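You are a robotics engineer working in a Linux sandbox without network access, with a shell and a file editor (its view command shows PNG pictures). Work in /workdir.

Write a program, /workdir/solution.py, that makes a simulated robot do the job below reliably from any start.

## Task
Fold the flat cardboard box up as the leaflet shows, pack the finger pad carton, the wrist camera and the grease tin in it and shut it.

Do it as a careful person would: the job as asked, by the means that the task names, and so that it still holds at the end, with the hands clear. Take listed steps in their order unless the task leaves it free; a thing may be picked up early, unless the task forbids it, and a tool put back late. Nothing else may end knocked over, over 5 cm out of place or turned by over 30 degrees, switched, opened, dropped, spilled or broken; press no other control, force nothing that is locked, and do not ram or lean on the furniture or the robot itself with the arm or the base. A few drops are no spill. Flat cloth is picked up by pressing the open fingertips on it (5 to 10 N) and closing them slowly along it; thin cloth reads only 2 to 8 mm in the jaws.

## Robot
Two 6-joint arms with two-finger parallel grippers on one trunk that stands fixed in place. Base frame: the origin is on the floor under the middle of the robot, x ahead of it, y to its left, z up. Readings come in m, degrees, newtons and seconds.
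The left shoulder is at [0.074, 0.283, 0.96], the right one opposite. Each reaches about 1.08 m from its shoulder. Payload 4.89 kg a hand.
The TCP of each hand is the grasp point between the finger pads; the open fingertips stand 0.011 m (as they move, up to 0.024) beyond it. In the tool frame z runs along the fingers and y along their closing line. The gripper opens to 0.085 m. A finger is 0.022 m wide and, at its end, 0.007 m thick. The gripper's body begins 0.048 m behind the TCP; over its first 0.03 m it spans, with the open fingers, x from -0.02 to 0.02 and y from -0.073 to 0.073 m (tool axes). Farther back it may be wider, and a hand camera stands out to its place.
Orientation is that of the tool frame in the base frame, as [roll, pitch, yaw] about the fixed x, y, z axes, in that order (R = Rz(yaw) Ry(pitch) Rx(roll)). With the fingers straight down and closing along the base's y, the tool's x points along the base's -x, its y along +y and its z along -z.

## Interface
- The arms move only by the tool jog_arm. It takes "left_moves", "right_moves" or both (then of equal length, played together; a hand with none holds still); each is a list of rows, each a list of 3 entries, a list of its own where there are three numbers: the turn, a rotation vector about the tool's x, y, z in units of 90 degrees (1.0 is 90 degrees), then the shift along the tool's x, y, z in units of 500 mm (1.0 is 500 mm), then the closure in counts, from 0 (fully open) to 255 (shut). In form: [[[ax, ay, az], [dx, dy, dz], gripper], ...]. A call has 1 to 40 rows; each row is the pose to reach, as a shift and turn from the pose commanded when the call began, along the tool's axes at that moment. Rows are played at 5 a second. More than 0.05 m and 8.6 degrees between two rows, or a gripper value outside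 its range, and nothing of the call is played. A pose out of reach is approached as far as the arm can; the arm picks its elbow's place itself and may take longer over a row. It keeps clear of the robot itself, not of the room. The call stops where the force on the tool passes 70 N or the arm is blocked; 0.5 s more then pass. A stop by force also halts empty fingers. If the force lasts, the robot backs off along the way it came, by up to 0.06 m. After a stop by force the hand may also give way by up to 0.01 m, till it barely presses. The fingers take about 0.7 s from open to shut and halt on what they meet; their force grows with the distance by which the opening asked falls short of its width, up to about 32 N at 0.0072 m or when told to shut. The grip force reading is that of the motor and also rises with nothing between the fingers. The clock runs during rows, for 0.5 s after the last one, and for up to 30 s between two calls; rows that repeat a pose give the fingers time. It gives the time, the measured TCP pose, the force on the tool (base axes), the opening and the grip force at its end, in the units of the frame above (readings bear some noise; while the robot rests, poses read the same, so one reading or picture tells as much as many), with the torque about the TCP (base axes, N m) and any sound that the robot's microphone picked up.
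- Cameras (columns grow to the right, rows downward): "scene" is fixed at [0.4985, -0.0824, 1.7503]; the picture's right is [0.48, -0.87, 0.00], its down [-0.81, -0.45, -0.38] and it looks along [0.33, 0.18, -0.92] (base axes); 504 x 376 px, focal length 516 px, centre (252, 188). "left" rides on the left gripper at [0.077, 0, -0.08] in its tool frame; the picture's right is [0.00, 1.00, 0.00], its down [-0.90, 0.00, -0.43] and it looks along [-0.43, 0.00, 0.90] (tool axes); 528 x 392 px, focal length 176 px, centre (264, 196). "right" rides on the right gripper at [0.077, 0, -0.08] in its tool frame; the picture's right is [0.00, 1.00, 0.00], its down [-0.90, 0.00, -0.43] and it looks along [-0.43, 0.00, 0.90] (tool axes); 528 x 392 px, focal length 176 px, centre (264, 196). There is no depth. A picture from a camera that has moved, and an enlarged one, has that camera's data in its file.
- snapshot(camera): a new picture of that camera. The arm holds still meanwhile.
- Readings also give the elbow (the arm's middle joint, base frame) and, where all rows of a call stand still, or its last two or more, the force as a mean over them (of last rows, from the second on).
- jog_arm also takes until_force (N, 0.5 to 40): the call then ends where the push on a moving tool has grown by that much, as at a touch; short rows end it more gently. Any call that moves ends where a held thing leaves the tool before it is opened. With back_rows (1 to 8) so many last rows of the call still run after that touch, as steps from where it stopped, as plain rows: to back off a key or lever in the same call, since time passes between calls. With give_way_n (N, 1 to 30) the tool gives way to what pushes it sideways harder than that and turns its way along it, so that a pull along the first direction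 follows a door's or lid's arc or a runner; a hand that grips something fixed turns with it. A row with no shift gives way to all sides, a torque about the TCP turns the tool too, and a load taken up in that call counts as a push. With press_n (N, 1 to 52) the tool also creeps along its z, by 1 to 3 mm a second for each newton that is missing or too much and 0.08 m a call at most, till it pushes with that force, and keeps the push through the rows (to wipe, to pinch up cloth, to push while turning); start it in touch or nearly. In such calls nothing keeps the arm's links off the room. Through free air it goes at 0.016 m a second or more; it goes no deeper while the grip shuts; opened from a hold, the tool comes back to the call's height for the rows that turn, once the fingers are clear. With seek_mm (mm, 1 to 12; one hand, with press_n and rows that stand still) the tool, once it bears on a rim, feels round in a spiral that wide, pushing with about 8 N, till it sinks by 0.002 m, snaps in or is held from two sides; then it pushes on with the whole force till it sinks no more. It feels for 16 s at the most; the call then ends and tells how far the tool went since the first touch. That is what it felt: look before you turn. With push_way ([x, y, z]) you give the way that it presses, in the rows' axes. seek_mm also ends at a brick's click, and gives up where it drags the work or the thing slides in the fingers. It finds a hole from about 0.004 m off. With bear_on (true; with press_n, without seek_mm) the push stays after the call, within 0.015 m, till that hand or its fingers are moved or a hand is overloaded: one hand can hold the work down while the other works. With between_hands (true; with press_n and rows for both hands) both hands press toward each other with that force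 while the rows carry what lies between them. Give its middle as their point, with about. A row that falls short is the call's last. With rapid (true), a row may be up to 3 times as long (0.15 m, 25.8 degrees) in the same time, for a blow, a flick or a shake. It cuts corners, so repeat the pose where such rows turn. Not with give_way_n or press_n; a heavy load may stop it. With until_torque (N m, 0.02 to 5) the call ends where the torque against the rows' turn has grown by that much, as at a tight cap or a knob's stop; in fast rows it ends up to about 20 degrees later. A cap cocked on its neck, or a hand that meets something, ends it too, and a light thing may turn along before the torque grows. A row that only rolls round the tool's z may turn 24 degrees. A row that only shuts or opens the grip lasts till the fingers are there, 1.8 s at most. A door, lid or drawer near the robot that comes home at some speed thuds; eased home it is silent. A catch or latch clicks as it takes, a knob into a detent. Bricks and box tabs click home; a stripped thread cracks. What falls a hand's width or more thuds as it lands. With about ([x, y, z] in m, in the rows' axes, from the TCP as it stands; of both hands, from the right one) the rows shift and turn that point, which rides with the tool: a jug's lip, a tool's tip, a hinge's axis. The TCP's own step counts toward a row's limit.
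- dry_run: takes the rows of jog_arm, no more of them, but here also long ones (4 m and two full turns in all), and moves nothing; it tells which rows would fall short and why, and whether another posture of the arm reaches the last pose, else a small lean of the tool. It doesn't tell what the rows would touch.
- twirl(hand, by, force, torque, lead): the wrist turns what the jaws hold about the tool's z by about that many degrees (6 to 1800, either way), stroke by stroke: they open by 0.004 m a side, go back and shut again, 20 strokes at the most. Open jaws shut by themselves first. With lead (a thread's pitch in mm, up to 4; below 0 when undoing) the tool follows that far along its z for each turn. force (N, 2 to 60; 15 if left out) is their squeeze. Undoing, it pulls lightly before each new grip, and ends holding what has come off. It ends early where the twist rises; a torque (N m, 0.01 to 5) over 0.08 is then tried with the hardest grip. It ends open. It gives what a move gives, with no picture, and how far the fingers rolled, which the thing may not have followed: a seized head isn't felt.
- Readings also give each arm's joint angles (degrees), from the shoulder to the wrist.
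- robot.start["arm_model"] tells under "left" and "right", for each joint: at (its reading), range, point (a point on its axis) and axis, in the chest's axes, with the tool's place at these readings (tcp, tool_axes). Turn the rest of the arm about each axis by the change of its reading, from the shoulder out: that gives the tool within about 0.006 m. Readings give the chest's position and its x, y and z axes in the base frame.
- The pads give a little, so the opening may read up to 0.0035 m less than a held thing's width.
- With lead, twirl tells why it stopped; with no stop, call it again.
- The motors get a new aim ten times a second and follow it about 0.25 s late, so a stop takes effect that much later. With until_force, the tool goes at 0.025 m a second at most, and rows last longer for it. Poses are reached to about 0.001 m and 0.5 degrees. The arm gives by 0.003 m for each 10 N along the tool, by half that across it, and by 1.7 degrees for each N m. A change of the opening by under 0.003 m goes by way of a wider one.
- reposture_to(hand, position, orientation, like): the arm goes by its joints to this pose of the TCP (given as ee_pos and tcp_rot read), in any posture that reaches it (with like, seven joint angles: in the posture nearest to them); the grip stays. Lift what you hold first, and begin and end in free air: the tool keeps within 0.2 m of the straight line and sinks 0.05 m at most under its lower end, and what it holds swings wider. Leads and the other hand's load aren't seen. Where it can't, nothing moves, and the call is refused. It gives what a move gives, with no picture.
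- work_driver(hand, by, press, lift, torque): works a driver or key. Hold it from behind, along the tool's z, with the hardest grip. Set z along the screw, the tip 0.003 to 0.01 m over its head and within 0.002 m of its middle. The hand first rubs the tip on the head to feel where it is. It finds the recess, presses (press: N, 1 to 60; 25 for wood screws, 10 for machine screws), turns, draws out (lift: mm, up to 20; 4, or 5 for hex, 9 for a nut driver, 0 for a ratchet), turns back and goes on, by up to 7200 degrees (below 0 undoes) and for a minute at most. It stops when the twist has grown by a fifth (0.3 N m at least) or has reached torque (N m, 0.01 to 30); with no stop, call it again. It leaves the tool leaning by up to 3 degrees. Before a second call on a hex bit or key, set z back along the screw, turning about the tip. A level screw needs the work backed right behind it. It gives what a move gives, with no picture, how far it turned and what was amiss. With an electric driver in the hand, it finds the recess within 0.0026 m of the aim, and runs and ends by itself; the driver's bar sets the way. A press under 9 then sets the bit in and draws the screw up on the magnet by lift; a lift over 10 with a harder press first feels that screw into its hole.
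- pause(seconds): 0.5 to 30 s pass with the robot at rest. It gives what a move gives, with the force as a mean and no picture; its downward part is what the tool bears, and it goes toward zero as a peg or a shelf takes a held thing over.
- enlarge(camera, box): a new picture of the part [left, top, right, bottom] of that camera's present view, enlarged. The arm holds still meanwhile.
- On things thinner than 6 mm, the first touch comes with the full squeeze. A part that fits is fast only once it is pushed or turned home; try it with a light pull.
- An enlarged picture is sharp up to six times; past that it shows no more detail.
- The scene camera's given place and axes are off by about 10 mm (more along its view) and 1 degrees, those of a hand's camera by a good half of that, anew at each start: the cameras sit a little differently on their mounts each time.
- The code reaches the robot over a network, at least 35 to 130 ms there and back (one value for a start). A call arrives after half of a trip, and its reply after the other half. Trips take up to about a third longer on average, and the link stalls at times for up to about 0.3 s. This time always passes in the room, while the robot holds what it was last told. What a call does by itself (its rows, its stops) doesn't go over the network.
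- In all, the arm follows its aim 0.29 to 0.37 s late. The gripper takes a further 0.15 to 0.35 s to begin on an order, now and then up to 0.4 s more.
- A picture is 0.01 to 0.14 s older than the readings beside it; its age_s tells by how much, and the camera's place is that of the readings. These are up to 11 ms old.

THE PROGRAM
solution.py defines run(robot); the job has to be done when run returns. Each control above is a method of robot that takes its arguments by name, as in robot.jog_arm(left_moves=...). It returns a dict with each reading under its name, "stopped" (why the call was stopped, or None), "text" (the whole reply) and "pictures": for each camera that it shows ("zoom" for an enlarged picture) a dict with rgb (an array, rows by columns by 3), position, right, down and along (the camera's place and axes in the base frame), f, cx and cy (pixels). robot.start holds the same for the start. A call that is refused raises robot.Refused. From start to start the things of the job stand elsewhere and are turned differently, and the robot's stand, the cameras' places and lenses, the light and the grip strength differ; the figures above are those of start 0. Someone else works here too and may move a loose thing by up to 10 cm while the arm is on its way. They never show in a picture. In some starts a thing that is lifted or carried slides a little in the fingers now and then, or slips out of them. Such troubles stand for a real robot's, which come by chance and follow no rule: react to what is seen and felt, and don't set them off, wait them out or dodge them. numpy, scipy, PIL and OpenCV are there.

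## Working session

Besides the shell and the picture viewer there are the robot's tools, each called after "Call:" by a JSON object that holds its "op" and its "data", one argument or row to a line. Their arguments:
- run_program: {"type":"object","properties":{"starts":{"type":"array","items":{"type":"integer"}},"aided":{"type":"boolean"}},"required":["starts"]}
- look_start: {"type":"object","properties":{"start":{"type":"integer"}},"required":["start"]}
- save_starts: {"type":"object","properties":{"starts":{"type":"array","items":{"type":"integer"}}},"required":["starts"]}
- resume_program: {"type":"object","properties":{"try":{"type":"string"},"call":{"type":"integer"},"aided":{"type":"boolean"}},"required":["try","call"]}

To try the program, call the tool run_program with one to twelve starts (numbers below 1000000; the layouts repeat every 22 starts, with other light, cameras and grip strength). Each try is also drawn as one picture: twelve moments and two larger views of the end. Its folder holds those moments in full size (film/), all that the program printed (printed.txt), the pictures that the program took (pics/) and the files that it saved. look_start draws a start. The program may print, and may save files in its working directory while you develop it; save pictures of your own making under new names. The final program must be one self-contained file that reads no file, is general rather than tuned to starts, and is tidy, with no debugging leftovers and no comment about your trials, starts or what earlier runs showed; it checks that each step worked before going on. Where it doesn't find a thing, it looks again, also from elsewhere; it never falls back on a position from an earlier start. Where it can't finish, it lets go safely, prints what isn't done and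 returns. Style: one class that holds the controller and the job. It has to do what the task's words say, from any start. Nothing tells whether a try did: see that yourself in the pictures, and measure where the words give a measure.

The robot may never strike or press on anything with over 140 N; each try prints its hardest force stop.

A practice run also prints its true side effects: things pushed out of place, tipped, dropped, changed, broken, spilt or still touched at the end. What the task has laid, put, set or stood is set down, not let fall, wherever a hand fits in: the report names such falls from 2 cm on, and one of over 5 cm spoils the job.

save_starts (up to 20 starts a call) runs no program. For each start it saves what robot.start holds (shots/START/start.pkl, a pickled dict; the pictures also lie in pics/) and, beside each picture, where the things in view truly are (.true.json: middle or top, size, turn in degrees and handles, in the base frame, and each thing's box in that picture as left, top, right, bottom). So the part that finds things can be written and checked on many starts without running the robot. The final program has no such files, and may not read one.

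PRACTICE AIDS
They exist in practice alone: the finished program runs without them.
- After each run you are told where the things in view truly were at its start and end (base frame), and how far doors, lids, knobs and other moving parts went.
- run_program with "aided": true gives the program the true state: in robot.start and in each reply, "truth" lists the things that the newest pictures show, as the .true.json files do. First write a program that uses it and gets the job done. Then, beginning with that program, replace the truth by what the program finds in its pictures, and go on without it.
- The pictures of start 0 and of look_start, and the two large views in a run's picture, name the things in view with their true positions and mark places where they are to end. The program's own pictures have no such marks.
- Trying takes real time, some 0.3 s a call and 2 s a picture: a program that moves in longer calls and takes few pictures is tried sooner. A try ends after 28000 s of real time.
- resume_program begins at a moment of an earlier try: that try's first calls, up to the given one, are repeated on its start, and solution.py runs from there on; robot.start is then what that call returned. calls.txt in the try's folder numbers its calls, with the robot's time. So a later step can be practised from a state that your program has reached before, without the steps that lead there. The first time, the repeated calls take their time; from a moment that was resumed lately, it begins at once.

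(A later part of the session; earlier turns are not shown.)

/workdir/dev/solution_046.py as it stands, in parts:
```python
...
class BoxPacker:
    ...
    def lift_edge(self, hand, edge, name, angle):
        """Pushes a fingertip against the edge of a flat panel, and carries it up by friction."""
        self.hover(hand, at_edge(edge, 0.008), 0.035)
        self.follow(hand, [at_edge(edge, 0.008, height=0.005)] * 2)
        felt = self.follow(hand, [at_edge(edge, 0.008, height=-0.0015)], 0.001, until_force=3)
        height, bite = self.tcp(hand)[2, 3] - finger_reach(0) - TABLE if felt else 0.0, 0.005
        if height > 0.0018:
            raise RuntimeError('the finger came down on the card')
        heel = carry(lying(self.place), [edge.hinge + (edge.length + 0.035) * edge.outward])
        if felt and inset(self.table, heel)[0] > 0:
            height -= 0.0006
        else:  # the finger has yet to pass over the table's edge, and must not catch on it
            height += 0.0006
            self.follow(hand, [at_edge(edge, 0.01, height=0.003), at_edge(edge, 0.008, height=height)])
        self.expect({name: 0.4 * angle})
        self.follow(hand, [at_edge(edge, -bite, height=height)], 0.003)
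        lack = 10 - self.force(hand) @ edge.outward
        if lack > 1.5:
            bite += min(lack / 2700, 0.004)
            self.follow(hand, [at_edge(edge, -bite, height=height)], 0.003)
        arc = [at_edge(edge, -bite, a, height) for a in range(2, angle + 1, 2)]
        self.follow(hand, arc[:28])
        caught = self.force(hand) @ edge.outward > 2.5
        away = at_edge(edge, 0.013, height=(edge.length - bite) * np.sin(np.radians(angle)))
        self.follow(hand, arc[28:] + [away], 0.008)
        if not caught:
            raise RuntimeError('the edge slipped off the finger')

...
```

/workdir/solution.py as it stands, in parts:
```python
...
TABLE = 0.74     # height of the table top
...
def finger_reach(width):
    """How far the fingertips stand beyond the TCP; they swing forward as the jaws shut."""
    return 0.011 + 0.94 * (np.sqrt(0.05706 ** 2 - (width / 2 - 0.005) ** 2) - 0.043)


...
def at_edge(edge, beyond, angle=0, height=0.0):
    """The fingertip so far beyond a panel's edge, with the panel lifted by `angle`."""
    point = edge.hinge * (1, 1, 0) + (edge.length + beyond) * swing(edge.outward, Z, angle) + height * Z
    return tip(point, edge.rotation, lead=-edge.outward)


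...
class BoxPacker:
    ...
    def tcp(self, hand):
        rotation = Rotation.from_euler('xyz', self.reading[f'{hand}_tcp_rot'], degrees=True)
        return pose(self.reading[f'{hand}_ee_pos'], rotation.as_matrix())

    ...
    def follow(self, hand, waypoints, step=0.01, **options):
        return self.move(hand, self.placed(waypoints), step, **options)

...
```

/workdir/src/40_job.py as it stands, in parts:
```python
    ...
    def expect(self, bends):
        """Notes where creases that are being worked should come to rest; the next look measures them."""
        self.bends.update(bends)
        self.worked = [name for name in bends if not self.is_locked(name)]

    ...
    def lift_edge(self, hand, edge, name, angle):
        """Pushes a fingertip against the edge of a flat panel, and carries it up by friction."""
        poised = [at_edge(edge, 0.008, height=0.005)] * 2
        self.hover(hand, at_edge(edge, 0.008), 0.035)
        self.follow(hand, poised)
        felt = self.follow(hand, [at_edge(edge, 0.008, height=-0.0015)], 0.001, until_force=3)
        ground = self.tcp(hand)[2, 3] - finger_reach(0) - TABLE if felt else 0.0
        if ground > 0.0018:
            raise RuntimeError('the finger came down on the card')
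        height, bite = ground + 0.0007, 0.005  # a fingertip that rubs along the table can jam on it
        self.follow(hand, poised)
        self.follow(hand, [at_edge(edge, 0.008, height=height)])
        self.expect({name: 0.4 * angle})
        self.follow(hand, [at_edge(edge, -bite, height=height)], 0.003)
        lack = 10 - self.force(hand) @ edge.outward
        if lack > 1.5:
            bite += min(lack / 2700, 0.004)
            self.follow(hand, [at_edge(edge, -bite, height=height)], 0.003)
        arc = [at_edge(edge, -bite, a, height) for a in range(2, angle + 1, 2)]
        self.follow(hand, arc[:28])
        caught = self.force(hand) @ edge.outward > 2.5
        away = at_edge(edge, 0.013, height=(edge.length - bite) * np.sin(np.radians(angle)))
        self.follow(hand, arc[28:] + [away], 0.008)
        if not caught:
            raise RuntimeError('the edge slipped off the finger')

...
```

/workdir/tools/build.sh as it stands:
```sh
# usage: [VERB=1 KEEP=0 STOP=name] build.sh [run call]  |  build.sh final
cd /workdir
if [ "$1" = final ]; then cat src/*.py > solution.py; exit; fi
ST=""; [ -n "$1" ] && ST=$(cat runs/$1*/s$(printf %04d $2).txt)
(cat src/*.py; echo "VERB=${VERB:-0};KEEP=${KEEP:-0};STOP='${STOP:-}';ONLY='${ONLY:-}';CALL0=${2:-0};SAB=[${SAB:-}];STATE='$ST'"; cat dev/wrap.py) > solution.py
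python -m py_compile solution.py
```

```bash
cd /workdir; python - <<'EOF'
p='src/40_job.py';t=open(p).read()
a=t.index("        ground = self.tcp(hand)[2, 3]")
b=t.index("        self.expect({name: 0.4 * angle})")
t=t[:a]+'''        height, bite = self.tcp(hand)[2, 3] - finger_reach(0) - TABLE if felt else 0.0, 0.005
        if height > 0.0018:
            raise RuntimeError('the finger came down on the card')
        if felt and name != 'flap':
            height -= 0.0006  # bearing on the table, the fingertip meets the whole thickness of the card
        else:
            height += 0.0007  # by the table's rim, where the flap lies, it keeps clear so as not to jam
            self.follow(hand, poised)
            self.follow(hand, [at_edge(edge, 0.008, height=height)])
'''+t[b:]
open(p,'w').write(t)
EOF
sh tools/build.sh final; python -m py_compile solution.py; awk '$1>=405 && $1<=450 {printf "%s:%s:%s ", $1,$2,substr($4,1,1)}' runs/054_start376/calls.txt; echo; ls runs/054_start376/pics | grep png | awk -F_ '$1>430 && $1<500' | tr '\n' ' '; cat tools/mont.py | head -20
```

```text
405:795.4:j 406:795.6:s 407:795.7:s 408:797.7:j 409:799.5:j 410:801.6:j 411:803.8:j 412:806.9:j 413:808.3:j 414:809.2:j 415:809.4:s 416:809.5:s 417:813.2:j 418:822.0:j 419:823.5:j 420:826.5:j 421:828.1:j 422:829.8:j 423:832.9:j 424:837.3:j 425:837.4:s 426:837.5:s 427:837.7:s 428:842.2:j 429:845.4:j 430:849.6:j 431:851.0:j 432:851.9:j 433:852.0:s 434:853.4:j 435:855.7:j 436:857.5:j 437:863.3:j 438:866.7:j 439:866.8:s 440:867.0:s 441:867.1:s 442:871.2:j 443:874.2:j 444:878.5:j 445:879.9:j 446:880.8:j 447:880.9:s 448:882.5:j 449:884.8:j 450:886.8:j 
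439_scene.png 440_left.png 441_right.png 445_left.png 446_right.png 454_left.png 455_right.png 465_scene.png 466_left.png 467_right.png 473_right.png 479_scene.png 480_left.png 481_right.png 487_right.png 495_left.png 496_right.png import sys
from PIL import Image
out=sys.argv[1]; cols=int(sys.argv[2]); sc=float(sys.argv[3])
ims=[Image.open(f).convert('RGB') for f in sys.argv[4:]]
w=int(max(i.size[0] for i in ims)*sc);h=int(max(i.size[1] for i in ims)*sc)
rows=(len(ims)+cols-1)//cols
W=Image.new('RGB',(w*cols,h*rows))
for k,i in enumerate(ims): W.paste(i.resize((int(i.size[0]*sc),int(i.size[1]*sc)),Image.LANCZOS),((k%cols)*w,(k//cols)*h))
W.save(out)
```

View /workdir/runs/054_start377/film.png

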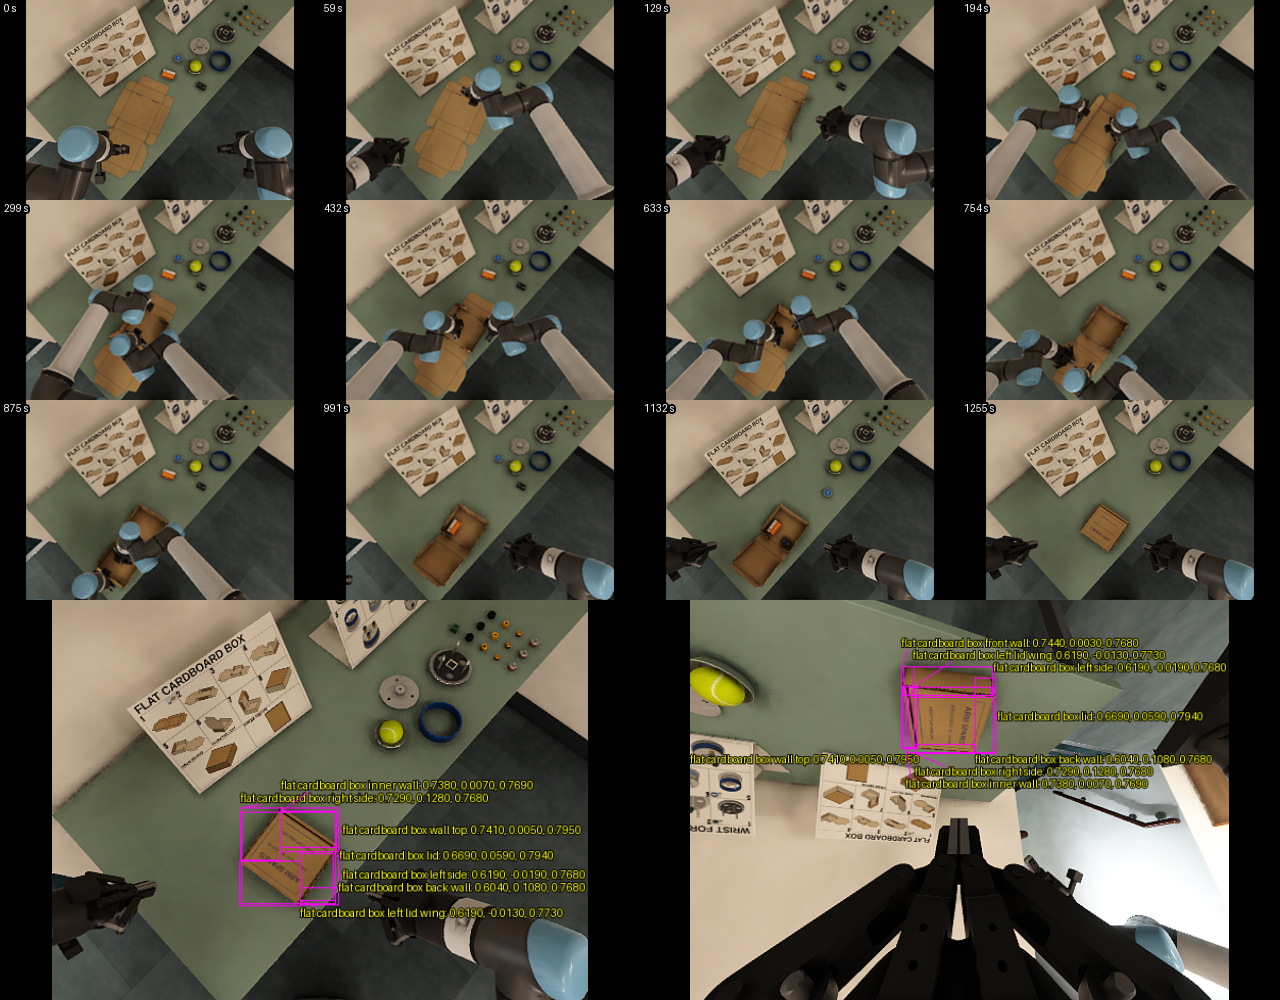

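```bash
cd /workdir/runs/054_start376/pics && python ../../../tools/mont.py /tmp/m.png 2 1 473_right.png 487_right.png 465_scene.png 479_scene.png && cat 473_right.json; echo; cat 487_right.json; ls | grep -E "^(473|487)"
```

```text
{"position": [0.8818, -0.2392, 0.9144], "right": [0.9255, -0.3788, -0.0015], "down": [-0.3417, -0.8366, 0.4282], "along": [-0.1635, -0.3958, -0.9037], "f": 175.5, "cx": 264.0, "cy": 196.0, "age_s": 0.024}
{"position": [0.9176, -0.2882, 0.915], "right": [0.8963, -0.4433, -0.003], "down": [-0.3995, -0.811, 0.4273], "along": [-0.1919, -0.3818, -0.9041], "f": 175.5, "cx": 264.0, "cy": 196.0, "age_s": 0.044}473_right.json
473_right.png
487_right.json
487_right.png
```

View /tmp/m.png

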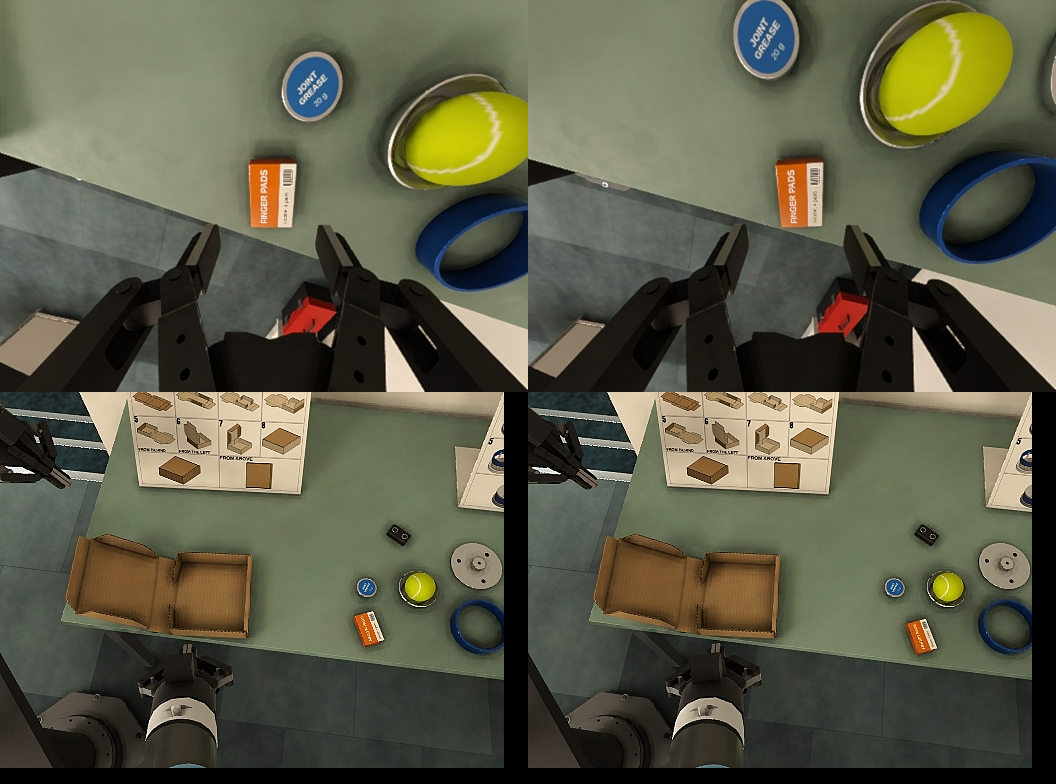

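```bash
cd /workdir && sh tools/build.sh final && python -m py_compile solution.py && diff dev/solution_047.py solution.py; awk 'length>120' solution.py | wc -l; timeout 200 python tools/fake.py 16 2>&1 | cut -c1-260; cp solution.py dev/solution_055.py; md5sum solution.py
```

```text
1253a1254
>         poised = [at_edge(edge, 0.008, height=0.005)] * 2
1255c1256
<         self.follow(hand, [at_edge(edge, 0.008, height=0.005)] * 2)
---
>         self.follow(hand, poised)
1260,1265c1261,1266
<         heel = carry(lying(self.place), [edge.hinge + (edge.length + 0.035) * edge.outward])
<         if felt and inset(self.table, heel)[0] > 0:
<             height -= 0.0006
<         else:  # the finger has yet to pass over the table's edge, and must not catch on it
<             height += 0.0006
<             self.follow(hand, [at_edge(edge, 0.01, height=0.003), at_edge(edge, 0.008, height=height)])
---
>         if felt and name != 'flap':
>             height -= 0.0006  # bearing on the table, the fingertip meets the whole thickness of the card
>         else:
>             height += 0.0007  # by the table's rim, where the flap lies, it keeps clear so as not to jam
>             self.follow(hand, poised)
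>             self.follow(hand, [at_edge(edge, 0.008, height=height)])
0
16 fns:r17 [slide ln [-6 -2  0]] ffs:l17 fnfe:r18 fffe:l18 fnbe:l18 ffbe:l18 sns:r18 sfs:l18 rfw:r18 pfwh:l18 fnw:r18 ffw:l18 ff:l18 rl:l18 pfpc:f18 (r 0 44 [-40  36]) pwc:w18 (r 0 30 [48 44]) pgt:g18 (r 0 46 [ 48 -28]) sl:l18 354 12s
20dd03728528fbd76c20d9aa233a9acc  solution.py
```

Call:
{"op": "run_program", "data": {
  "starts": [391,392,393,394,395,397,400,403,404,408,409,412]
}}

```text
start 391: the program ran to its end; ended at 1024 s after 526 calls; force stops 0; side effects: none; picture: runs/055_start391/film.png
truly, at the start (base frame, m): flat cardboard box middle [0.655, 0.044, 0.741], turned 50.0 degrees; finger pad carton middle [0.868, -0.116, 0.75], turned -63.0 degrees; flat cardboard box inside top [0.654, 0.045, 0.743], turned 50.0 degrees; wrist camera middle [0.845, -0.232, 0.749], turned -42.0 degrees; grease tin middle [0.924, 0.017, 0.749], turned 163.0 degrees; flat cardboard box right lid wing middle [0.552, 0.271, 0.741], turned to 0.0 degrees (shut 90.0, open 0.0); flat cardboard box lid middle [0.485, 0.187, 0.741], turned to 0.0 degrees (shut 90.0, open 0.0); flat cardboard box right back ear middle [0.645, 0.207, 0.741], turned to 0.0 degrees (shut 90.0, open 0.0); flat cardboard box lid flap middle [0.406, 0.253, 0.741], turned to 0.0 degrees (shut 90.0, open 0.0); flat cardboard box back wall middle [0.568, 0.117, 0.741], turned to -0.0 degrees (shut 90.0, open 0.0); flat cardboard box left lid wing middle [0.414, 0.106, 0.741], turned to 0.0 degrees (shut 90.0, open 0.0); flat cardboard box right side middle [0.731, 0.135, 0.741], turned to 0.0 degrees (shut 90.0, open 0.0); flat cardboard box left back ear middle [0.493, 0.026, 0.741], turned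 to 0.0 degrees (shut 90.0, open 0.0); flat cardboard box left side middle [0.579, -0.046, 0.741], turned to -0.0 degrees (shut 90.0, open 0.0); flat cardboard box left front ear middle [0.665, -0.118, 0.741], turned to -0.0 degrees (shut 90.0, open 0.0); flat cardboard box right front ear middle [0.817, 0.062, 0.741], turned to -0.0 degrees (shut 90.0, open 0.0)
truly, at the end (base frame, m): flat cardboard box left lid wing middle [0.591, -0.012, 0.773], turned to 88.6 degrees (shut 90.0, open 0.0); flat cardboard box left side middle [0.59, -0.018, 0.768], turned to 89.3 degrees (shut 90.0, open 0.0); flat cardboard box back wall middle [0.6, 0.109, 0.768], turned to 87.6 degrees (shut 90.0, open 0.0); flat cardboard box wall top middle [0.714, -0.019, 0.795], turned to 84.8 degrees (shut 90.0, open 0.0); flat cardboard box lid middle [0.654, 0.049, 0.794], turned to 92.7 degrees (shut 90.0, open 0.0); flat cardboard box lid flap middle [0.709, -0.013, 0.772], turned to 87.1 degrees (shut 90.0, open 0.0); flat cardboard box inner wall middle [0.711, -0.016, 0.769], turned to 94.4 degrees (shut 90.0, open 0.0); flat cardboard box front wall middle [0.716, -0.021, 0.768], turned to 89.5 degrees (shut 90.0, open 0.0); flat cardboard box right side middle [0.727, 0.104, 0.768], turned to 89.3 degrees (shut 90.0, open 0.0)
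truly, parts that move: flat cardboard box right lid wing turns from 90 (shut) to 0 (open) degrees: 0 at the start, 0 to 172 on the way, 89.1 at the end; flat cardboard box lid turns from 90 (shut) to 0 (open) degrees: 0 at the start, -0.7 to 92.7 on the way, 92.7 at the end; flat cardboard box right back ear turns from 90 (shut) to 0 (open) degrees: 0 at the start, -35.3 to 133.6 on the way, 89.6 at the end; flat cardboard box lid flap turns from 90 (shut) to 0 (open) degrees: 0 at the start, 0 to 111 on the way, 87.1 at the end; flat cardboard box back wall turns from 90 (shut) to 0 (open) degrees: -0 at the start, -1.8 to 90.5 on the way, 87.6 at the end; flat cardboard box left lid wing turns from 90 (shut) to 0 (open) degrees: 0 at the start, 0 to 167.6 on the way, 88.6 at the end; flat cardboard box right side turns from 90 (shut) to 0 (open) degrees: 0 at the start, 0 to 149.7 on the way, 89.3 at the end; flat cardboard box left back ear turns from 90 (shut) to 0 (open) degrees: 0 at the start, -49 to 132.1 on the way, 89.6 at the end
The box is folded, packed and shut.

start 392: the program ran to its end; ended at 1076 s after 550 calls; force stops 0; side effects: none; picture: runs/055_start392/film.png
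truly, at the start (base frame, m): flat cardboard box middle [0.701, 0.275, 0.741], turned 58.0 degrees; finger pad carton middle [0.89, 0.094, 0.75], turned 38.0 degrees; flat cardboard box inside top [0.7, 0.276, 0.743], turned 58.0 degrees; wrist camera middle [0.873, -0.067, 0.749], turned 162.0 degrees; grease tin middle [1.049, 0.109, 0.749], turned -9.0 degrees; flat cardboard box lid middle [0.514, 0.393, 0.741], turned to 0.0 degrees (shut 90.0, open 0.0); flat cardboard box left lid wing middle [0.454, 0.304, 0.741], turned to 0.0 degrees (shut 90.0, open 0.0); flat cardboard box lid flap middle [0.427, 0.449, 0.741], turned to 0.0 degrees (shut 90.0, open 0.0); flat cardboard box back wall middle [0.605, 0.336, 0.741], turned to -0.0 degrees (shut 90.0, open 0.0); flat cardboard box right lid wing middle [0.569, 0.486, 0.741], turned to 0.0 degrees (shut 90.0, open 0.0); flat cardboard box left back ear middle [0.543, 0.236, 0.741], turned to 0.0 degrees (shut 90.0, open 0.0); flat cardboard box right back ear middle [0.669, 0.435, 0.741], turned to 0.0 degrees (shut 90.0, open 0.0); flat cardboard box left front ear middle [0.733, 0.115, 0.741], turned to -0.0 degrees (shut 90.0, open 0.0); flat cardboard box left side middle [0.638, 0.175, 0.741], turned to 0.0 degrees (shut 90.0, open 0.0); flat cardboard box right side middle [0.764, 0.375, 0.741], turned to 0.0 degrees (shut 90.0, open 0.0); tennis ball middle [0.961, -0.002, 0.777], turned -35.0 degrees
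truly, at the end (base frame, m): flat cardboard box wall top middle [0.676, 0.149, 0.795], turned to 88.3 degrees (shut 90.0, open 0.0); flat cardboard box left lid wing middle [0.553, 0.157, 0.774], turned to 88.6 degrees (shut 90.0, open 0.0); flat cardboard box left side middle [0.552, 0.152, 0.768], turned to 89.3 degrees (shut 90.0, open 0.0); flat cardboard box lid flap middle [0.671, 0.155, 0.772], turned to 87.2 degrees (shut 90.0, open 0.0); flat cardboard box front wall middle [0.679, 0.147, 0.768], turned to 89.5 degrees (shut 90.0, open 0.0); flat cardboard box inner wall middle [0.674, 0.152, 0.769], turned to 91.0 degrees (shut 90.0, open 0.0); flat cardboard box lid middle [0.617, 0.217, 0.794], turned to 92.5 degrees (shut 90.0, open 0.0); flat cardboard box back wall middle [0.564, 0.278, 0.768], turned to 87.6 degrees (shut 90.0, open 0.0); flat cardboard box right side middle [0.691, 0.272, 0.768], turned to 89.3 degrees (shut 90.0, open 0.0)
truly, parts that move: flat cardboard box lid turns from 90 (shut) to 0 (open) degrees: 0 at the start, -0.6 to 92.5 on the way, 92.5 at the end; flat cardboard box left lid wing turns from 90 (shut) to 0 (open) degrees: 0 at the start, 0 to 171.5 on the way, 88.6 at the end; flat cardboard box lid flap turns from 90 (shut) to 0 (open) degrees: 0 at the start, 0 to 113.7 on the way, 87.2 at the end; flat cardboard box back wall turns from 90 (shut) to 0 (open) degrees: -0 at the start, -1.7 to 90.5 on the way, 87.6 at the end; flat cardboard box right lid wing turns from 90 (shut) to 0 (open) degrees: 0 at the start, 0 to 172 on the way, 88.7 at the end; flat cardboard box left back ear turns from 90 (shut) to 0 (open) degrees: 0 at the start, -43.6 to 133.8 on the way, 89.5 at the end; flat cardboard box right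 back ear turns from 90 (shut) to 0 (open) degrees: 0 at the start, -39.5 to 132.9 on the way, 89.5 at the end; flat cardboard box left front ear turns from 90 (shut) to 0 (open) degrees: -0 at the start, -43.7 to 134.5 on the way, 89.6 at the end
The box is folded, packed and shut.

start 393: the program ran to its end; ended at 1040 s after 525 calls; force stops 0; side effects: none; picture: runs/055_start393/film.png
truly, at the start (base frame, m): flat cardboard box middle [0.507, -0.264, 0.741], turned -2.0 degrees; finger pad carton middle [0.612, -0.714, 0.75], turned 163.0 degrees; flat cardboard box inside top [0.507, -0.263, 0.743], turned -2.0 degrees; wrist camera middle [0.463, -0.595, 0.749], turned 63.0 degrees; grease tin middle [0.616, -0.606, 0.749], turned -38.0 degrees; flat cardboard box lid middle [0.513, -0.043, 0.741], turned to 0.0 degrees (shut 90.0, open 0.0); flat cardboard box right lid wing middle [0.621, -0.043, 0.741], turned to 0.0 degrees (shut 90.0, open 0.0); flat cardboard box lid flap middle [0.516, 0.06, 0.741], turned to 0.0 degrees (shut 90.0, open 0.0); flat cardboard box back wall middle [0.51, -0.151, 0.741], turned to -0.0 degrees (shut 90.0, open 0.0); flat cardboard box right back ear middle [0.628, -0.155, 0.741], turned to 0.0 degrees (shut 90.0, open 0.0); flat cardboard box left lid wing middle [0.406, -0.037, 0.741], turned to 0.0 degrees (shut 90.0, open 0.0); tennis ball middle [0.503, -0.717, 0.777], turned -95.0 degrees; odds dish middle [0.503, -0.717, 0.753], turned -95.0 degrees; flat cardboard box left back ear middle [0.392, -0.149, 0.741], turned to 0.0 degrees (shut 90.0, open 0.0); flat cardboard box inner wall middle [0.502, -0.437, 0.741], turned to -0.0 degrees (shut 90.0, open 0.0); flat cardboard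 box wall top middle [0.503, -0.407, 0.741], turned to -0.0 degrees (shut 90.0, open 0.0)
truly, at the end (base frame, m): flat cardboard box wall top middle [0.508, -0.268, 0.795], turned to 86.5 degrees (shut 90.0, open 0.0); flat cardboard box lid flap middle [0.508, -0.26, 0.772], turned to 87.1 degrees (shut 90.0, open 0.0); flat cardboard box front wall middle [0.507, -0.272, 0.768], turned to 89.5 degrees (shut 90.0, open 0.0); flat cardboard box inner wall middle [0.508, -0.264, 0.769], turned to 92.7 degrees (shut 90.0, open 0.0); flat cardboard box lid middle [0.51, -0.178, 0.794], turned to 92.6 degrees (shut 90.0, open 0.0); flat cardboard box left lid wing middle [0.423, -0.178, 0.774], turned to 88.7 degrees (shut 90.0, open 0.0); flat cardboard box back wall middle [0.513, -0.097, 0.768], turned to 87.6 degrees (shut 90.0, open 0.0); flat cardboard box left side middle [0.418, -0.182, 0.768], turned to 89.3 degrees (shut 90.0, open 0.0); flat cardboard box right side middle [0.602, -0.187, 0.768], turned to 89.3 degrees (shut 90.0, open 0.0)
truly, parts that move: flat cardboard box lid turns from 90 (shut) to 0 (open) degrees: 0 at the start, -1.1 to 92.6 on the way, 92.6 at the end; flat cardboard box right lid wing turns from 90 (shut) to 0 (open) degrees: 0 at the start, 0 to 170.4 on the way, 88.4 at the end; flat cardboard box lid flap turns from 90 (shut) to 0 (open) degrees: 0 at the start, 0 to 109.8 on the way, 87.1 at the end; flat cardboard box back wall turns from 90 (shut) to 0 (open) degrees: -0 at the start, -2.2 to 90.5 on the way, 87.6 at the end; flat cardboard box right back ear turns from 90 (shut) to 0 (open) degrees: 0 at the start, -37.6 to 132.5 on the way, 89.6 at the end; flat cardboard box left lid wing turns from 90 (shut) to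 0 (open) degrees: 0 at the start, 0 to 171.4 on the way, 88.7 at the end; flat cardboard box left back ear turns from 90 (shut) to 0 (open) degrees: 0 at the start, -38.8 to 133.8 on the way, 89.6 at the end; flat cardboard box inner wall turns from 90 (shut) to 0 (open) degrees: -0 at the start, -0 to 122.5 on the way, 92.7 at the end
The box is folded, packed and shut.

start 394: the program ran to its end; ended at 1012 s after 529 calls; force stops 0; side effects: none; picture: runs/055_start394/film.png
truly, at the start (base frame, m): flat cardboard box middle [0.761, 0.161, 0.741], turned 71.0 degrees; finger pad carton middle [0.878, -0.151, 0.75], turned 139.0 degrees; flat cardboard box inside top [0.76, 0.162, 0.743], turned 71.0 degrees; wrist camera middle [0.813, -0.077, 0.749], turned -59.0 degrees; grease tin middle [1.034, 0.138, 0.749], turned 41.0 degrees; flat cardboard box right lid wing middle [0.583, 0.334, 0.741], turned to 0.0 degrees (shut 90.0, open 0.0); flat cardboard box right back ear middle [0.692, 0.309, 0.741], turned to 0.0 degrees (shut 90.0, open 0.0); flat cardboard box lid middle [0.552, 0.231, 0.741], turned to -0.0 degrees (shut 90.0, open 0.0); flat cardboard box back wall middle [0.654, 0.197, 0.741], turned to -0.0 degrees (shut 90.0, open 0.0); flat cardboard box lid flap middle [0.453, 0.264, 0.741], turned to 0.0 degrees (shut 90.0, open 0.0); flat cardboard box right side middle [0.799, 0.273, 0.741], turned to -0.0 degrees (shut 90.0, open 0.0); flat cardboard box left lid wing middle [0.514, 0.13, 0.741], turned to 0.0 degrees (shut 90.0, open 0.0); flat cardboard box left back ear middle [0.617, 0.085, 0.741], turned to 0.0 degrees (shut 90.0, open 0.0); flat cardboard box left side middle [0.724, 0.049, 0.741],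 turned to 0.0 degrees (shut 90.0, open 0.0); flat cardboard box right front ear middle [0.906, 0.237, 0.741], turned to -0.0 degrees (shut 90.0, open 0.0)
truly, at the end (base frame, m): flat cardboard box left lid wing middle [0.574, 0.106, 0.773], turned to 88.2 degrees (shut 90.0, open 0.0); flat cardboard box left side middle [0.573, 0.1, 0.768], turned to 89.3 degrees (shut 90.0, open 0.0); flat cardboard box wall top middle [0.697, 0.092, 0.795], turned to 85.6 degrees (shut 90.0, open 0.0); flat cardboard box back wall middle [0.589, 0.226, 0.768], turned to 87.6 degrees (shut 90.0, open 0.0); flat cardboard box lid middle [0.64, 0.163, 0.794], turned to 92.7 degrees (shut 90.0, open 0.0); flat cardboard box lid flap middle [0.691, 0.099, 0.772], turned to 87.1 degrees (shut 90.0, open 0.0); flat cardboard box inner wall middle [0.694, 0.095, 0.769], turned to 93.6 degrees (shut 90.0, open 0.0); flat cardboard box front wall middle [0.699, 0.09, 0.768], turned to 89.5 degrees (shut 90.0, open 0.0); flat cardboard box right side middle [0.716, 0.215, 0.768], turned to 89.3 degrees (shut 90.0, open 0.0)
truly, parts that move: flat cardboard box right lid wing turns from 90 (shut) to 0 (open) degrees: 0 at the start, 0 to 170.5 on the way, 88.6 at the end; flat cardboard box right back ear turns from 90 (shut) to 0 (open) degrees: 0 at the start, -43.5 to 131.3 on the way, 89.6 at the end; flat cardboard box lid turns from 90 (shut) to 0 (open) degrees: -0 at the start, -0.6 to 92.7 on the way, 92.7 at the end; flat cardboard box back wall turns from 90 (shut) to 0 (open) degrees: -0 at the start, -1.9 to 90.5 on the way, 87.6 at the end; flat cardboard box lid flap turns from 90 (shut) to 0 (open) degrees: 0 at the start, 0 to 112.1 on the way, 87.1 at the end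; flat cardboard box right side turns from 90 (shut) to 0 (open) degrees: -0 at the start, -0 to 151.9 on the way, 89.3 at the end; flat cardboard box left lid wing turns from 90 (shut) to 0 (open) degrees: 0 at the start, 0 to 166.8 on the way, 88.2 at the end; flat cardboard box left back ear turns from 90 (shut) to 0 (open) degrees: 0 at the start, -45.7 to 130.8 on the way, 89.6 at the end
The box is folded, packed and shut.

start 395: the program ran to its end; ended at 1036 s after 535 calls; force stops 0; side effects: none; picture: runs/055_start395/film.png
truly, at the start (base frame, m): flat cardboard box middle [0.623, 0.107, 0.741], turned 67.0 degrees; finger pad carton middle [0.741, -0.111, 0.75], turned 101.0 degrees; flat cardboard box inside top [0.622, 0.107, 0.743], turned 67.0 degrees; wrist camera middle [0.94, 0.07, 0.749], turned 158.0 degrees; grease tin middle [0.876, 0.01, 0.749], turned -156.0 degrees; flat cardboard box right side middle [0.67, 0.215, 0.741], turned to 0.0 degrees (shut 90.0, open 0.0); flat cardboard box right back ear middle [0.567, 0.26, 0.741], turned to 0.0 degrees (shut 90.0, open 0.0); flat cardboard box left front ear middle [0.68, -0.046, 0.741], turned to -0.0 degrees (shut 90.0, open 0.0); flat cardboard box left side middle [0.576, -0.002, 0.741], turned to 0.0 degrees (shut 90.0, open 0.0); flat cardboard box right front ear middle [0.773, 0.17, 0.741], turned to -0.0 degrees (shut 90.0, open 0.0); flat cardboard box right lid wing middle [0.46, 0.295, 0.741], turned to 0.0 degrees (shut 90.0, open 0.0); flat cardboard box back wall middle [0.519, 0.152, 0.741], turned to -0.0 degrees (shut 90.0, open 0.0); flat cardboard box left back ear middle [0.473, 0.043, 0.741], turned to 0.0 degrees (shut 90.0,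 open 0.0); box leaflet middle [0.927, 0.363, 0.873], turned -36.0 degrees; flat cardboard box front wall middle [0.727, 0.062, 0.741], turned to -0.0 degrees (shut 90.0, open 0.0); flat cardboard box wall top middle [0.755, 0.05, 0.741], turned to -0.0 degrees (shut 90.0, open 0.0)
truly, at the end (base frame, m): flat cardboard box left lid wing middle [0.575, 0.107, 0.773], turned to 88.4 degrees (shut 90.0, open 0.0); flat cardboard box left side middle [0.575, 0.101, 0.768], turned to 89.4 degrees (shut 90.0, open 0.0); flat cardboard box back wall middle [0.585, 0.228, 0.768], turned to 87.6 degrees (shut 90.0, open 0.0); flat cardboard box wall top middle [0.699, 0.1, 0.795], turned to 87.9 degrees (shut 90.0, open 0.0); flat cardboard box lid middle [0.638, 0.168, 0.794], turned to 92.9 degrees (shut 90.0, open 0.0); flat cardboard box lid flap middle [0.693, 0.106, 0.771], turned to 86.8 degrees (shut 90.0, open 0.0); flat cardboard box inner wall middle [0.696, 0.103, 0.769], turned to 91.4 degrees (shut 90.0, open 0.0); flat cardboard box front wall middle [0.701, 0.097, 0.768], turned to 89.5 degrees (shut 90.0, open 0.0); flat cardboard box right side middle [0.712, 0.223, 0.768], turned to 89.4 degrees (shut 90.0, open 0.0); light switch rocker middle [0.802, 0.732, 1.123], turned to 7.0 degrees (shut -7.0, open 7.0)
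truly, parts that move: flat cardboard box right side turns from 90 (shut) to 0 (open) degrees: 0 at the start, 0 to 152.3 on the way, 89.4 at the end; flat cardboard box right back ear turns from 90 (shut) to 0 (open) degrees: 0 at the start, -44.3 to 132.5 on the way, 89.5 at the end; flat cardboard box left front ear turns from 90 (shut) to 0 (open) degrees: -0 at the start, -52.7 to 132.8 on the way, 89.6 at the end; flat cardboard box left side turns from 90 (shut) to 0 (open) degrees: 0 at the start, 0 to 154.6 on the way, 89.4 at the end; flat cardboard box right front ear turns from 90 (shut) to 0 (open) degrees: -0 at the start, -44.4 to 132.1 on the way, 89.6 at the end; flat cardboard box right lid wing turns from 90 (shut) to 0 (open) degrees: 0 at the start, 0 to 172 on the way, 89.1 at the end; flat cardboard box back wall turns from 90 (shut) to 0 (open) degrees: -0 at the start, -1.8 to 90.5 on the way, 87.6 at the end; flat cardboard box left back ear turns from 90 (shut) to 0 (open) degrees: 0 at the start, -52.7 to 132.8 on the way, 89.5 at the end
The box is folded, packed and shut.

start 397: the program ran to its end; ended at 1011 s after 529 calls; force stops 0; side effects: none; picture: runs/055_start397/film.png
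truly, at the start (base frame, m): flat cardboard box middle [0.792, 0.026, 0.741], turned 24.0 degrees; finger pad carton middle [0.979, -0.113, 0.75], turned 90.0 degrees; flat cardboard box inside top [0.791, 0.028, 0.743], turned 24.0 degrees; wrist camera middle [0.965, -0.254, 0.749], turned -67.0 degrees; grease tin middle [0.89, -0.212, 0.749], turned -41.0 degrees; flat cardboard box left lid wing middle [0.603, 0.188, 0.741], turned to 0.0 degrees (shut 90.0, open 0.0); flat cardboard box left back ear middle [0.638, 0.082, 0.741], turned to 0.0 degrees (shut 90.0, open 0.0); flat cardboard box lid middle [0.702, 0.229, 0.741], turned to 0.0 degrees (shut 90.0, open 0.0); flat cardboard box back wall middle [0.746, 0.13, 0.741], turned to -0.0 degrees (shut 90.0, open 0.0); flat cardboard box lid flap middle [0.661, 0.323, 0.741], turned to 0.0 degrees (shut 90.0, open 0.0); flat cardboard box left side middle [0.684, -0.021, 0.741], turned to 0.0 degrees (shut 90.0, open 0.0); flat cardboard box right lid wing middle [0.8, 0.275, 0.741], turned to 0.0 degrees (shut 90.0, open 0.0); flat cardboard box right back ear middle [0.854, 0.177, 0.741], turned to 0.0 degrees (shut 90.0, open 0.0); flat cardboard box left front ear middle [0.729, -0.124, 0.741], turned to -0.0 degrees (shut 90.0, open 0.0)
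truly, at the end (base frame, m): flat cardboard box middle [0.672, 0.046, 0.741], turned 22.0 degrees; flat cardboard box wall top middle [0.703, -0.031, 0.795], turned to 86.7 degrees (shut 90.0, open 0.0); flat cardboard box left lid wing middle [0.589, 0.017, 0.773], turned to 88.4 degrees (shut 90.0, open 0.0); flat cardboard box left side middle [0.586, 0.012, 0.768], turned to 89.3 degrees (shut 90.0, open 0.0); flat cardboard box lid middle [0.669, 0.053, 0.794], turned to 92.8 degrees (shut 90.0, open 0.0); flat cardboard box lid flap middle [0.699, -0.023, 0.771], turned to 87.0 degrees (shut 90.0, open 0.0); flat cardboard box inner wall middle [0.701, -0.028, 0.769], turned to 92.5 degrees (shut 90.0, open 0.0); flat cardboard box front wall middle [0.704, -0.034, 0.768], turned to 89.5 degrees (shut 90.0, open 0.0); flat cardboard box back wall middle [0.639, 0.128, 0.768], turned to 87.6 degrees (shut 90.0, open 0.0); flat cardboard box right side middle [0.757, 0.08, 0.768], turned to 89.3 degrees (shut 90.0, open 0.0)
truly, parts that move: flat cardboard box left lid wing turns from 90 (shut) to 0 (open) degrees: 0 at the start, 0 to 170.2 on the way, 88.4 at the end; flat cardboard box left back ear turns from 90 (shut) to 0 (open) degrees: 0 at the start, -46.6 to 132.6 on the way, 89.5 at the end; flat cardboard box lid turns from 90 (shut) to 0 (open) degrees: 0 at the start, -0.7 to 92.8 on the way, 92.8 at the end; flat cardboard box back wall turns from 90 (shut) to 0 (open) degrees: -0 at the start, -1.8 to 90.5 on the way, 87.6 at the end; flat cardboard box lid flap turns from 90 (shut) to 0 (open) degrees: 0 at the start, 0 to 111.6 on the way, 87 at the end; flat cardboard box left side turns from 90 (shut) to 0 (open) degrees: 0 at the start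, 0 to 152.8 on the way, 89.3 at the end; flat cardboard box right lid wing turns from 90 (shut) to 0 (open) degrees: 0 at the start, 0 to 169 on the way, 88.7 at the end; flat cardboard box right back ear turns from 90 (shut) to 0 (open) degrees: 0 at the start, -36.4 to 134.1 on the way, 89.5 at the end
The box is folded, packed and shut.

start 400: the program ran to its end; ended at 1057 s after 546 calls; force stops 0; side effects: none; picture: runs/055_start400/film.png
truly, at the start (base frame, m): flat cardboard box middle [0.686, 0.061, 0.741], turned 59.0 degrees; finger pad carton middle [1.03, -0.055, 0.75], turned 124.0 degrees; flat cardboard box inside top [0.685, 0.062, 0.743], turned 59.0 degrees; wrist camera middle [0.803, -0.185, 0.749], turned 112.0 degrees; grease tin middle [0.891, -0.098, 0.749], turned -49.0 degrees; flat cardboard box right lid wing middle [0.55, 0.27, 0.741], turned to 0.0 degrees (shut 90.0, open 0.0); flat cardboard box right back ear middle [0.651, 0.221, 0.741], turned to 0.0 degrees (shut 90.0, open 0.0); flat cardboard box lid middle [0.497, 0.176, 0.741], turned to 0.0 degrees (shut 90.0, open 0.0); flat cardboard box back wall middle [0.589, 0.12, 0.741], turned to -0.0 degrees (shut 90.0, open 0.0); flat cardboard box right side middle [0.747, 0.163, 0.741], turned to 0.0 degrees (shut 90.0, open 0.0); flat cardboard box lid flap middle [0.409, 0.23, 0.741], turned to 0.0 degrees (shut 90.0, open 0.0); box leaflet middle [0.938, 0.323, 0.873], turned -28.0 degrees; flat cardboard box left lid wing middle [0.438, 0.086, 0.741], turned to 0.0 degrees (shut 90.0, open 0.0); flat cardboard box left front ear middle [0.721, -0.098, 0.741], turned to -0.0 degrees (shut 90.0, open 0.0); flat cardboard box left back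 ear middle [0.529, 0.019, 0.741], turned to 0.0 degrees (shut 90.0, open 0.0); flat cardboard box right front ear middle [0.844, 0.104, 0.741], turned to -0.0 degrees (shut 90.0, open 0.0)
truly, at the end (base frame, m): flat cardboard box left lid wing middle [0.559, -0.018, 0.774], turned to 88.0 degrees (shut 90.0, open 0.0); flat cardboard box left side middle [0.559, -0.024, 0.768], turned to 89.3 degrees (shut 90.0, open 0.0); flat cardboard box lid middle [0.621, 0.044, 0.794], turned to 92.4 degrees (shut 90.0, open 0.0); flat cardboard box wall top middle [0.683, -0.023, 0.795], turned to 88.8 degrees (shut 90.0, open 0.0); flat cardboard box back wall middle [0.567, 0.103, 0.768], turned to 87.6 degrees (shut 90.0, open 0.0); flat cardboard box lid flap middle [0.677, -0.017, 0.772], turned to 87.3 degrees (shut 90.0, open 0.0); flat cardboard box inner wall middle [0.68, -0.02, 0.769], turned to 90.5 degrees (shut 90.0, open 0.0); flat cardboard box front wall middle [0.685, -0.025, 0.768], turned to 89.5 degrees (shut 90.0, open 0.0); flat cardboard box right side middle [0.694, 0.101, 0.768], turned to 89.3 degrees (shut 90.0, open 0.0)
truly, parts that move: flat cardboard box right lid wing turns from 90 (shut) to 0 (open) degrees: 0 at the start, 0 to 169.1 on the way, 88.7 at the end; flat cardboard box right back ear turns from 90 (shut) to 0 (open) degrees: 0 at the start, -39.7 to 132.7 on the way, 89.5 at the end; flat cardboard box lid turns from 90 (shut) to 0 (open) degrees: 0 at the start, -0.8 to 92.4 on the way, 92.4 at the end; flat cardboard box back wall turns from 90 (shut) to 0 (open) degrees: -0 at the start, -1.9 to 90.5 on the way, 87.6 at the end; flat cardboard box right side turns from 90 (shut) to 0 (open) degrees: 0 at the start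, 0 to 150.9 on the way, 89.3 at the end; flat cardboard box lid flap turns from 90 (shut) to 0 (open) degrees: 0 at the start, 0 to 113 on the way, 87.3 at the end; flat cardboard box left lid wing turns from 90 (shut) to 0 (open) degrees: 0 at the start, 0 to 166.1 on the way, 88 at the end; flat cardboard box left front ear turns from 90 (shut) to 0 (open) degrees: -0 at the start, -55.5 to 134 on the way, 89.6 at the end
The box is folded, packed and shut.

start 403: the program ran to its end; ended at 1025 s after 547 calls; force stops 0; side effects: none; picture: runs/055_start403/film.png
truly, at the start (base frame, m): flat cardboard box middle [0.655, 0.152, 0.741], turned 78.0 degrees; finger pad carton middle [0.821, -0.099, 0.75], turned 156.0 degrees; flat cardboard box inside top [0.654, 0.153, 0.743], turned 78.0 degrees; wrist camera middle [0.73, -0.073, 0.749], turned -110.0 degrees; grease tin middle [0.928, 0.052, 0.749], turned 151.0 degrees; flat cardboard box right back ear middle [0.571, 0.292, 0.741], turned to 0.0 degrees (shut 90.0, open 0.0); flat cardboard box right side middle [0.681, 0.268, 0.741], turned to -0.0 degrees (shut 90.0, open 0.0); flat cardboard box back wall middle [0.545, 0.177, 0.741], turned to -0.0 degrees (shut 90.0, open 0.0); flat cardboard box right lid wing middle [0.459, 0.306, 0.741], turned to 0.0 degrees (shut 90.0, open 0.0); box leaflet middle [0.898, 0.38, 0.873], turned -44.0 degrees; flat cardboard box right front ear middle [0.791, 0.243, 0.741], turned to -0.0 degrees (shut 90.0, open 0.0); flat cardboard box lid middle [0.439, 0.2, 0.741], turned to -0.0 degrees (shut 90.0, open 0.0); flat cardboard box front wall middle [0.766, 0.128, 0.741], turned to -0.0 degrees (shut 90.0, open 0.0); flat cardboard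 box left side middle [0.63, 0.037, 0.741], turned to 0.0 degrees (shut 90.0, open 0.0); flat cardboard box left back ear middle [0.52, 0.061, 0.741], turned to 0.0 degrees (shut 90.0, open 0.0); flat cardboard box wall top middle [0.795, 0.122, 0.741], turned to -0.0 degrees (shut 90.0, open 0.0)
truly, at the end (base frame, m): flat cardboard box left lid wing middle [0.6, 0.041, 0.774], turned to 88.2 degrees (shut 90.0, open 0.0); flat cardboard box left side middle [0.6, 0.036, 0.768], turned to 89.3 degrees (shut 90.0, open 0.0); flat cardboard box back wall middle [0.581, 0.161, 0.768], turned to 87.6 degrees (shut 90.0, open 0.0); flat cardboard box lid middle [0.647, 0.115, 0.794], turned to 92.6 degrees (shut 90.0, open 0.0); flat cardboard box wall top middle [0.722, 0.063, 0.795], turned to 87.4 degrees (shut 90.0, open 0.0); flat cardboard box right lid wing middle [0.7, 0.185, 0.774], turned to 88.7 degrees (shut 90.0, open 0.0); flat cardboard box right side middle [0.706, 0.186, 0.768], turned to 89.3 degrees (shut 90.0, open 0.0); flat cardboard box inner wall middle [0.718, 0.065, 0.769], turned to 91.9 degrees (shut 90.0, open 0.0); flat cardboard box front wall middle [0.724, 0.061, 0.768], turned to 89.5 degrees (shut 90.0, open 0.0)
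truly, parts that move: flat cardboard box right back ear turns from 90 (shut) to 0 (open) degrees: 0 at the start, -45.1 to 131.1 on the way, 89.5 at the end; flat cardboard box right side turns from 90 (shut) to 0 (open) degrees: -0 at the start, -0 to 152.4 on the way, 89.3 at the end; flat cardboard box back wall turns from 90 (shut) to 0 (open) degrees: -0 at the start, -1.9 to 90.5 on the way, 87.6 at the end; flat cardboard box right lid wing turns from 90 (shut) to 0 (open) degrees: 0 at the start, 0 to 168.9 on the way, 88.7 at the end; flat cardboard box right front ear turns from 90 (shut) to 0 (open) degrees: -0 at the start, -45.2 to 130.2 on the way, 89.6 at the end; flat cardboard box lid turns from 90 (shut) to 0 (open) degrees: -0 at the start, -0.7 to 92.6 on the way, 92.6 at the end; flat cardboard box front wall turns from 90 (shut) to 0 (open) degrees: -0 at the start, -0.1 to 90.5 on the way, 89.5 at the end; flat cardboard box left side turns from 90 (shut) to 0 (open) degrees: 0 at the start, 0 to 152.6 on the way, 89.3 at the end
The box is folded, packed and shut.

start 404: the program ran to its end; ended at 1023 s after 540 calls; force stops 0; side effects: none; picture: runs/055_start404/film.png
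truly, at the start (base frame, m): flat cardboard box middle [0.647, 0.025, 0.741], turned 54.0 degrees; finger pad carton middle [0.86, -0.116, 0.75], turned 45.0 degrees; flat cardboard box inside top [0.646, 0.026, 0.743], turned 54.0 degrees; wrist camera middle [0.802, -0.284, 0.749], turned -52.0 degrees; grease tin middle [1.026, -0.143, 0.749], turned 88.0 degrees; flat cardboard box lid middle [0.467, 0.153, 0.741], turned to 0.0 degrees (shut 90.0, open 0.0); flat cardboard box back wall middle [0.555, 0.09, 0.741], turned to -0.0 degrees (shut 90.0, open 0.0); flat cardboard box right lid wing middle [0.527, 0.243, 0.741], turned to 0.0 degrees (shut 90.0, open 0.0); flat cardboard box right back ear middle [0.624, 0.186, 0.741], turned to 0.0 degrees (shut 90.0, open 0.0); flat cardboard box lid flap middle [0.383, 0.213, 0.741], turned to 0.0 degrees (shut 90.0, open 0.0); flat cardboard box left lid wing middle [0.402, 0.068, 0.741], turned to 0.0 degrees (shut 90.0, open 0.0); flat cardboard box left back ear middle [0.487, -0.006, 0.741], turned to 0.0 degrees (shut 90.0, open 0.0); flat cardboard box right side middle [0.716, 0.121, 0.741], turned to 0.0 degrees (shut 90.0, open 0.0); flat cardboard box left front ear middle [0.67, -0.137, 0.741], turned to -0.0 degrees (shut 90.0, open 0.0); box leaflet middle [0.808, 0.312, 0.873], turned -36.0 degrees; flat cardboard box left side middle [0.578, -0.072, 0.741], turned to 0.0 degrees (shut 90.0, open 0.0)
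truly, at the end (base frame, m): flat cardboard box left lid wing middle [0.54, -0.089, 0.773], turned to 88.5 degrees (shut 90.0, open 0.0); flat cardboard box left side middle [0.54, -0.095, 0.768], turned to 89.3 degrees (shut 90.0, open 0.0); flat cardboard box back wall middle [0.521, 0.03, 0.768], turned to 87.6 degrees (shut 90.0, open 0.0); flat cardboard box lid middle [0.587, -0.016, 0.794], turned to 92.7 degrees (shut 90.0, open 0.0); flat cardboard box wall top middle [0.661, -0.067, 0.795], turned to 86.5 degrees (shut 90.0, open 0.0); flat cardboard box right lid wing middle [0.64, 0.054, 0.773], turned to 88.6 degrees (shut 90.0, open 0.0); flat cardboard box lid flap middle [0.655, -0.063, 0.771], turned to 87.0 degrees (shut 90.0, open 0.0); flat cardboard box right side middle [0.645, 0.056, 0.768], turned to 89.3 degrees (shut 90.0, open 0.0); flat cardboard box inner wall middle [0.658, -0.065, 0.769], turned to 92.7 degrees (shut 90.0, open 0.0); flat cardboard box front wall middle [0.664, -0.069, 0.768], turned to 89.5 degrees (shut 90.0, open 0.0)
truly, parts that move: flat cardboard box lid turns from 90 (shut) to 0 (open) degrees: 0 at the start, -0.8 to 92.7 on the way, 92.7 at the end; flat cardboard box back wall turns from 90 (shut) to 0 (open) degrees: -0 at the start, -1.9 to 90.5 on the way, 87.6 at the end; flat cardboard box right lid wing turns from 90 (shut) to 0 (open) degrees: 0 at the start, 0 to 171.7 on the way, 88.6 at the end; flat cardboard box right back ear turns from 90 (shut) to 0 (open) degrees: 0 at the start, -46.6 to 132.3 on the way, 89.5 at the end; flat cardboard box lid flap turns from 90 (shut) to 0 (open) degrees: 0 at the start, 0 to 110.6 on the way, 87 at the end; flat cardboard box left lid wing turns from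 90 (shut) to 0 (open) degrees: 0 at the start, -1.9 to 168.2 on the way, 88.5 at the end; flat cardboard box left back ear turns from 90 (shut) to 0 (open) degrees: 0 at the start, -50 to 133.9 on the way, 89.5 at the end; flat cardboard box right side turns from 90 (shut) to 0 (open) degrees: 0 at the start, 0 to 152.8 on the way, 89.3 at the end
packing the wrist camera: the wrist camera is not between the fingers
The box is folded, packed and shut.

start 408: the program ran to its end; ended at 1168 s after 580 calls; force stops 0; side effects: none; picture: runs/055_start408/film.png
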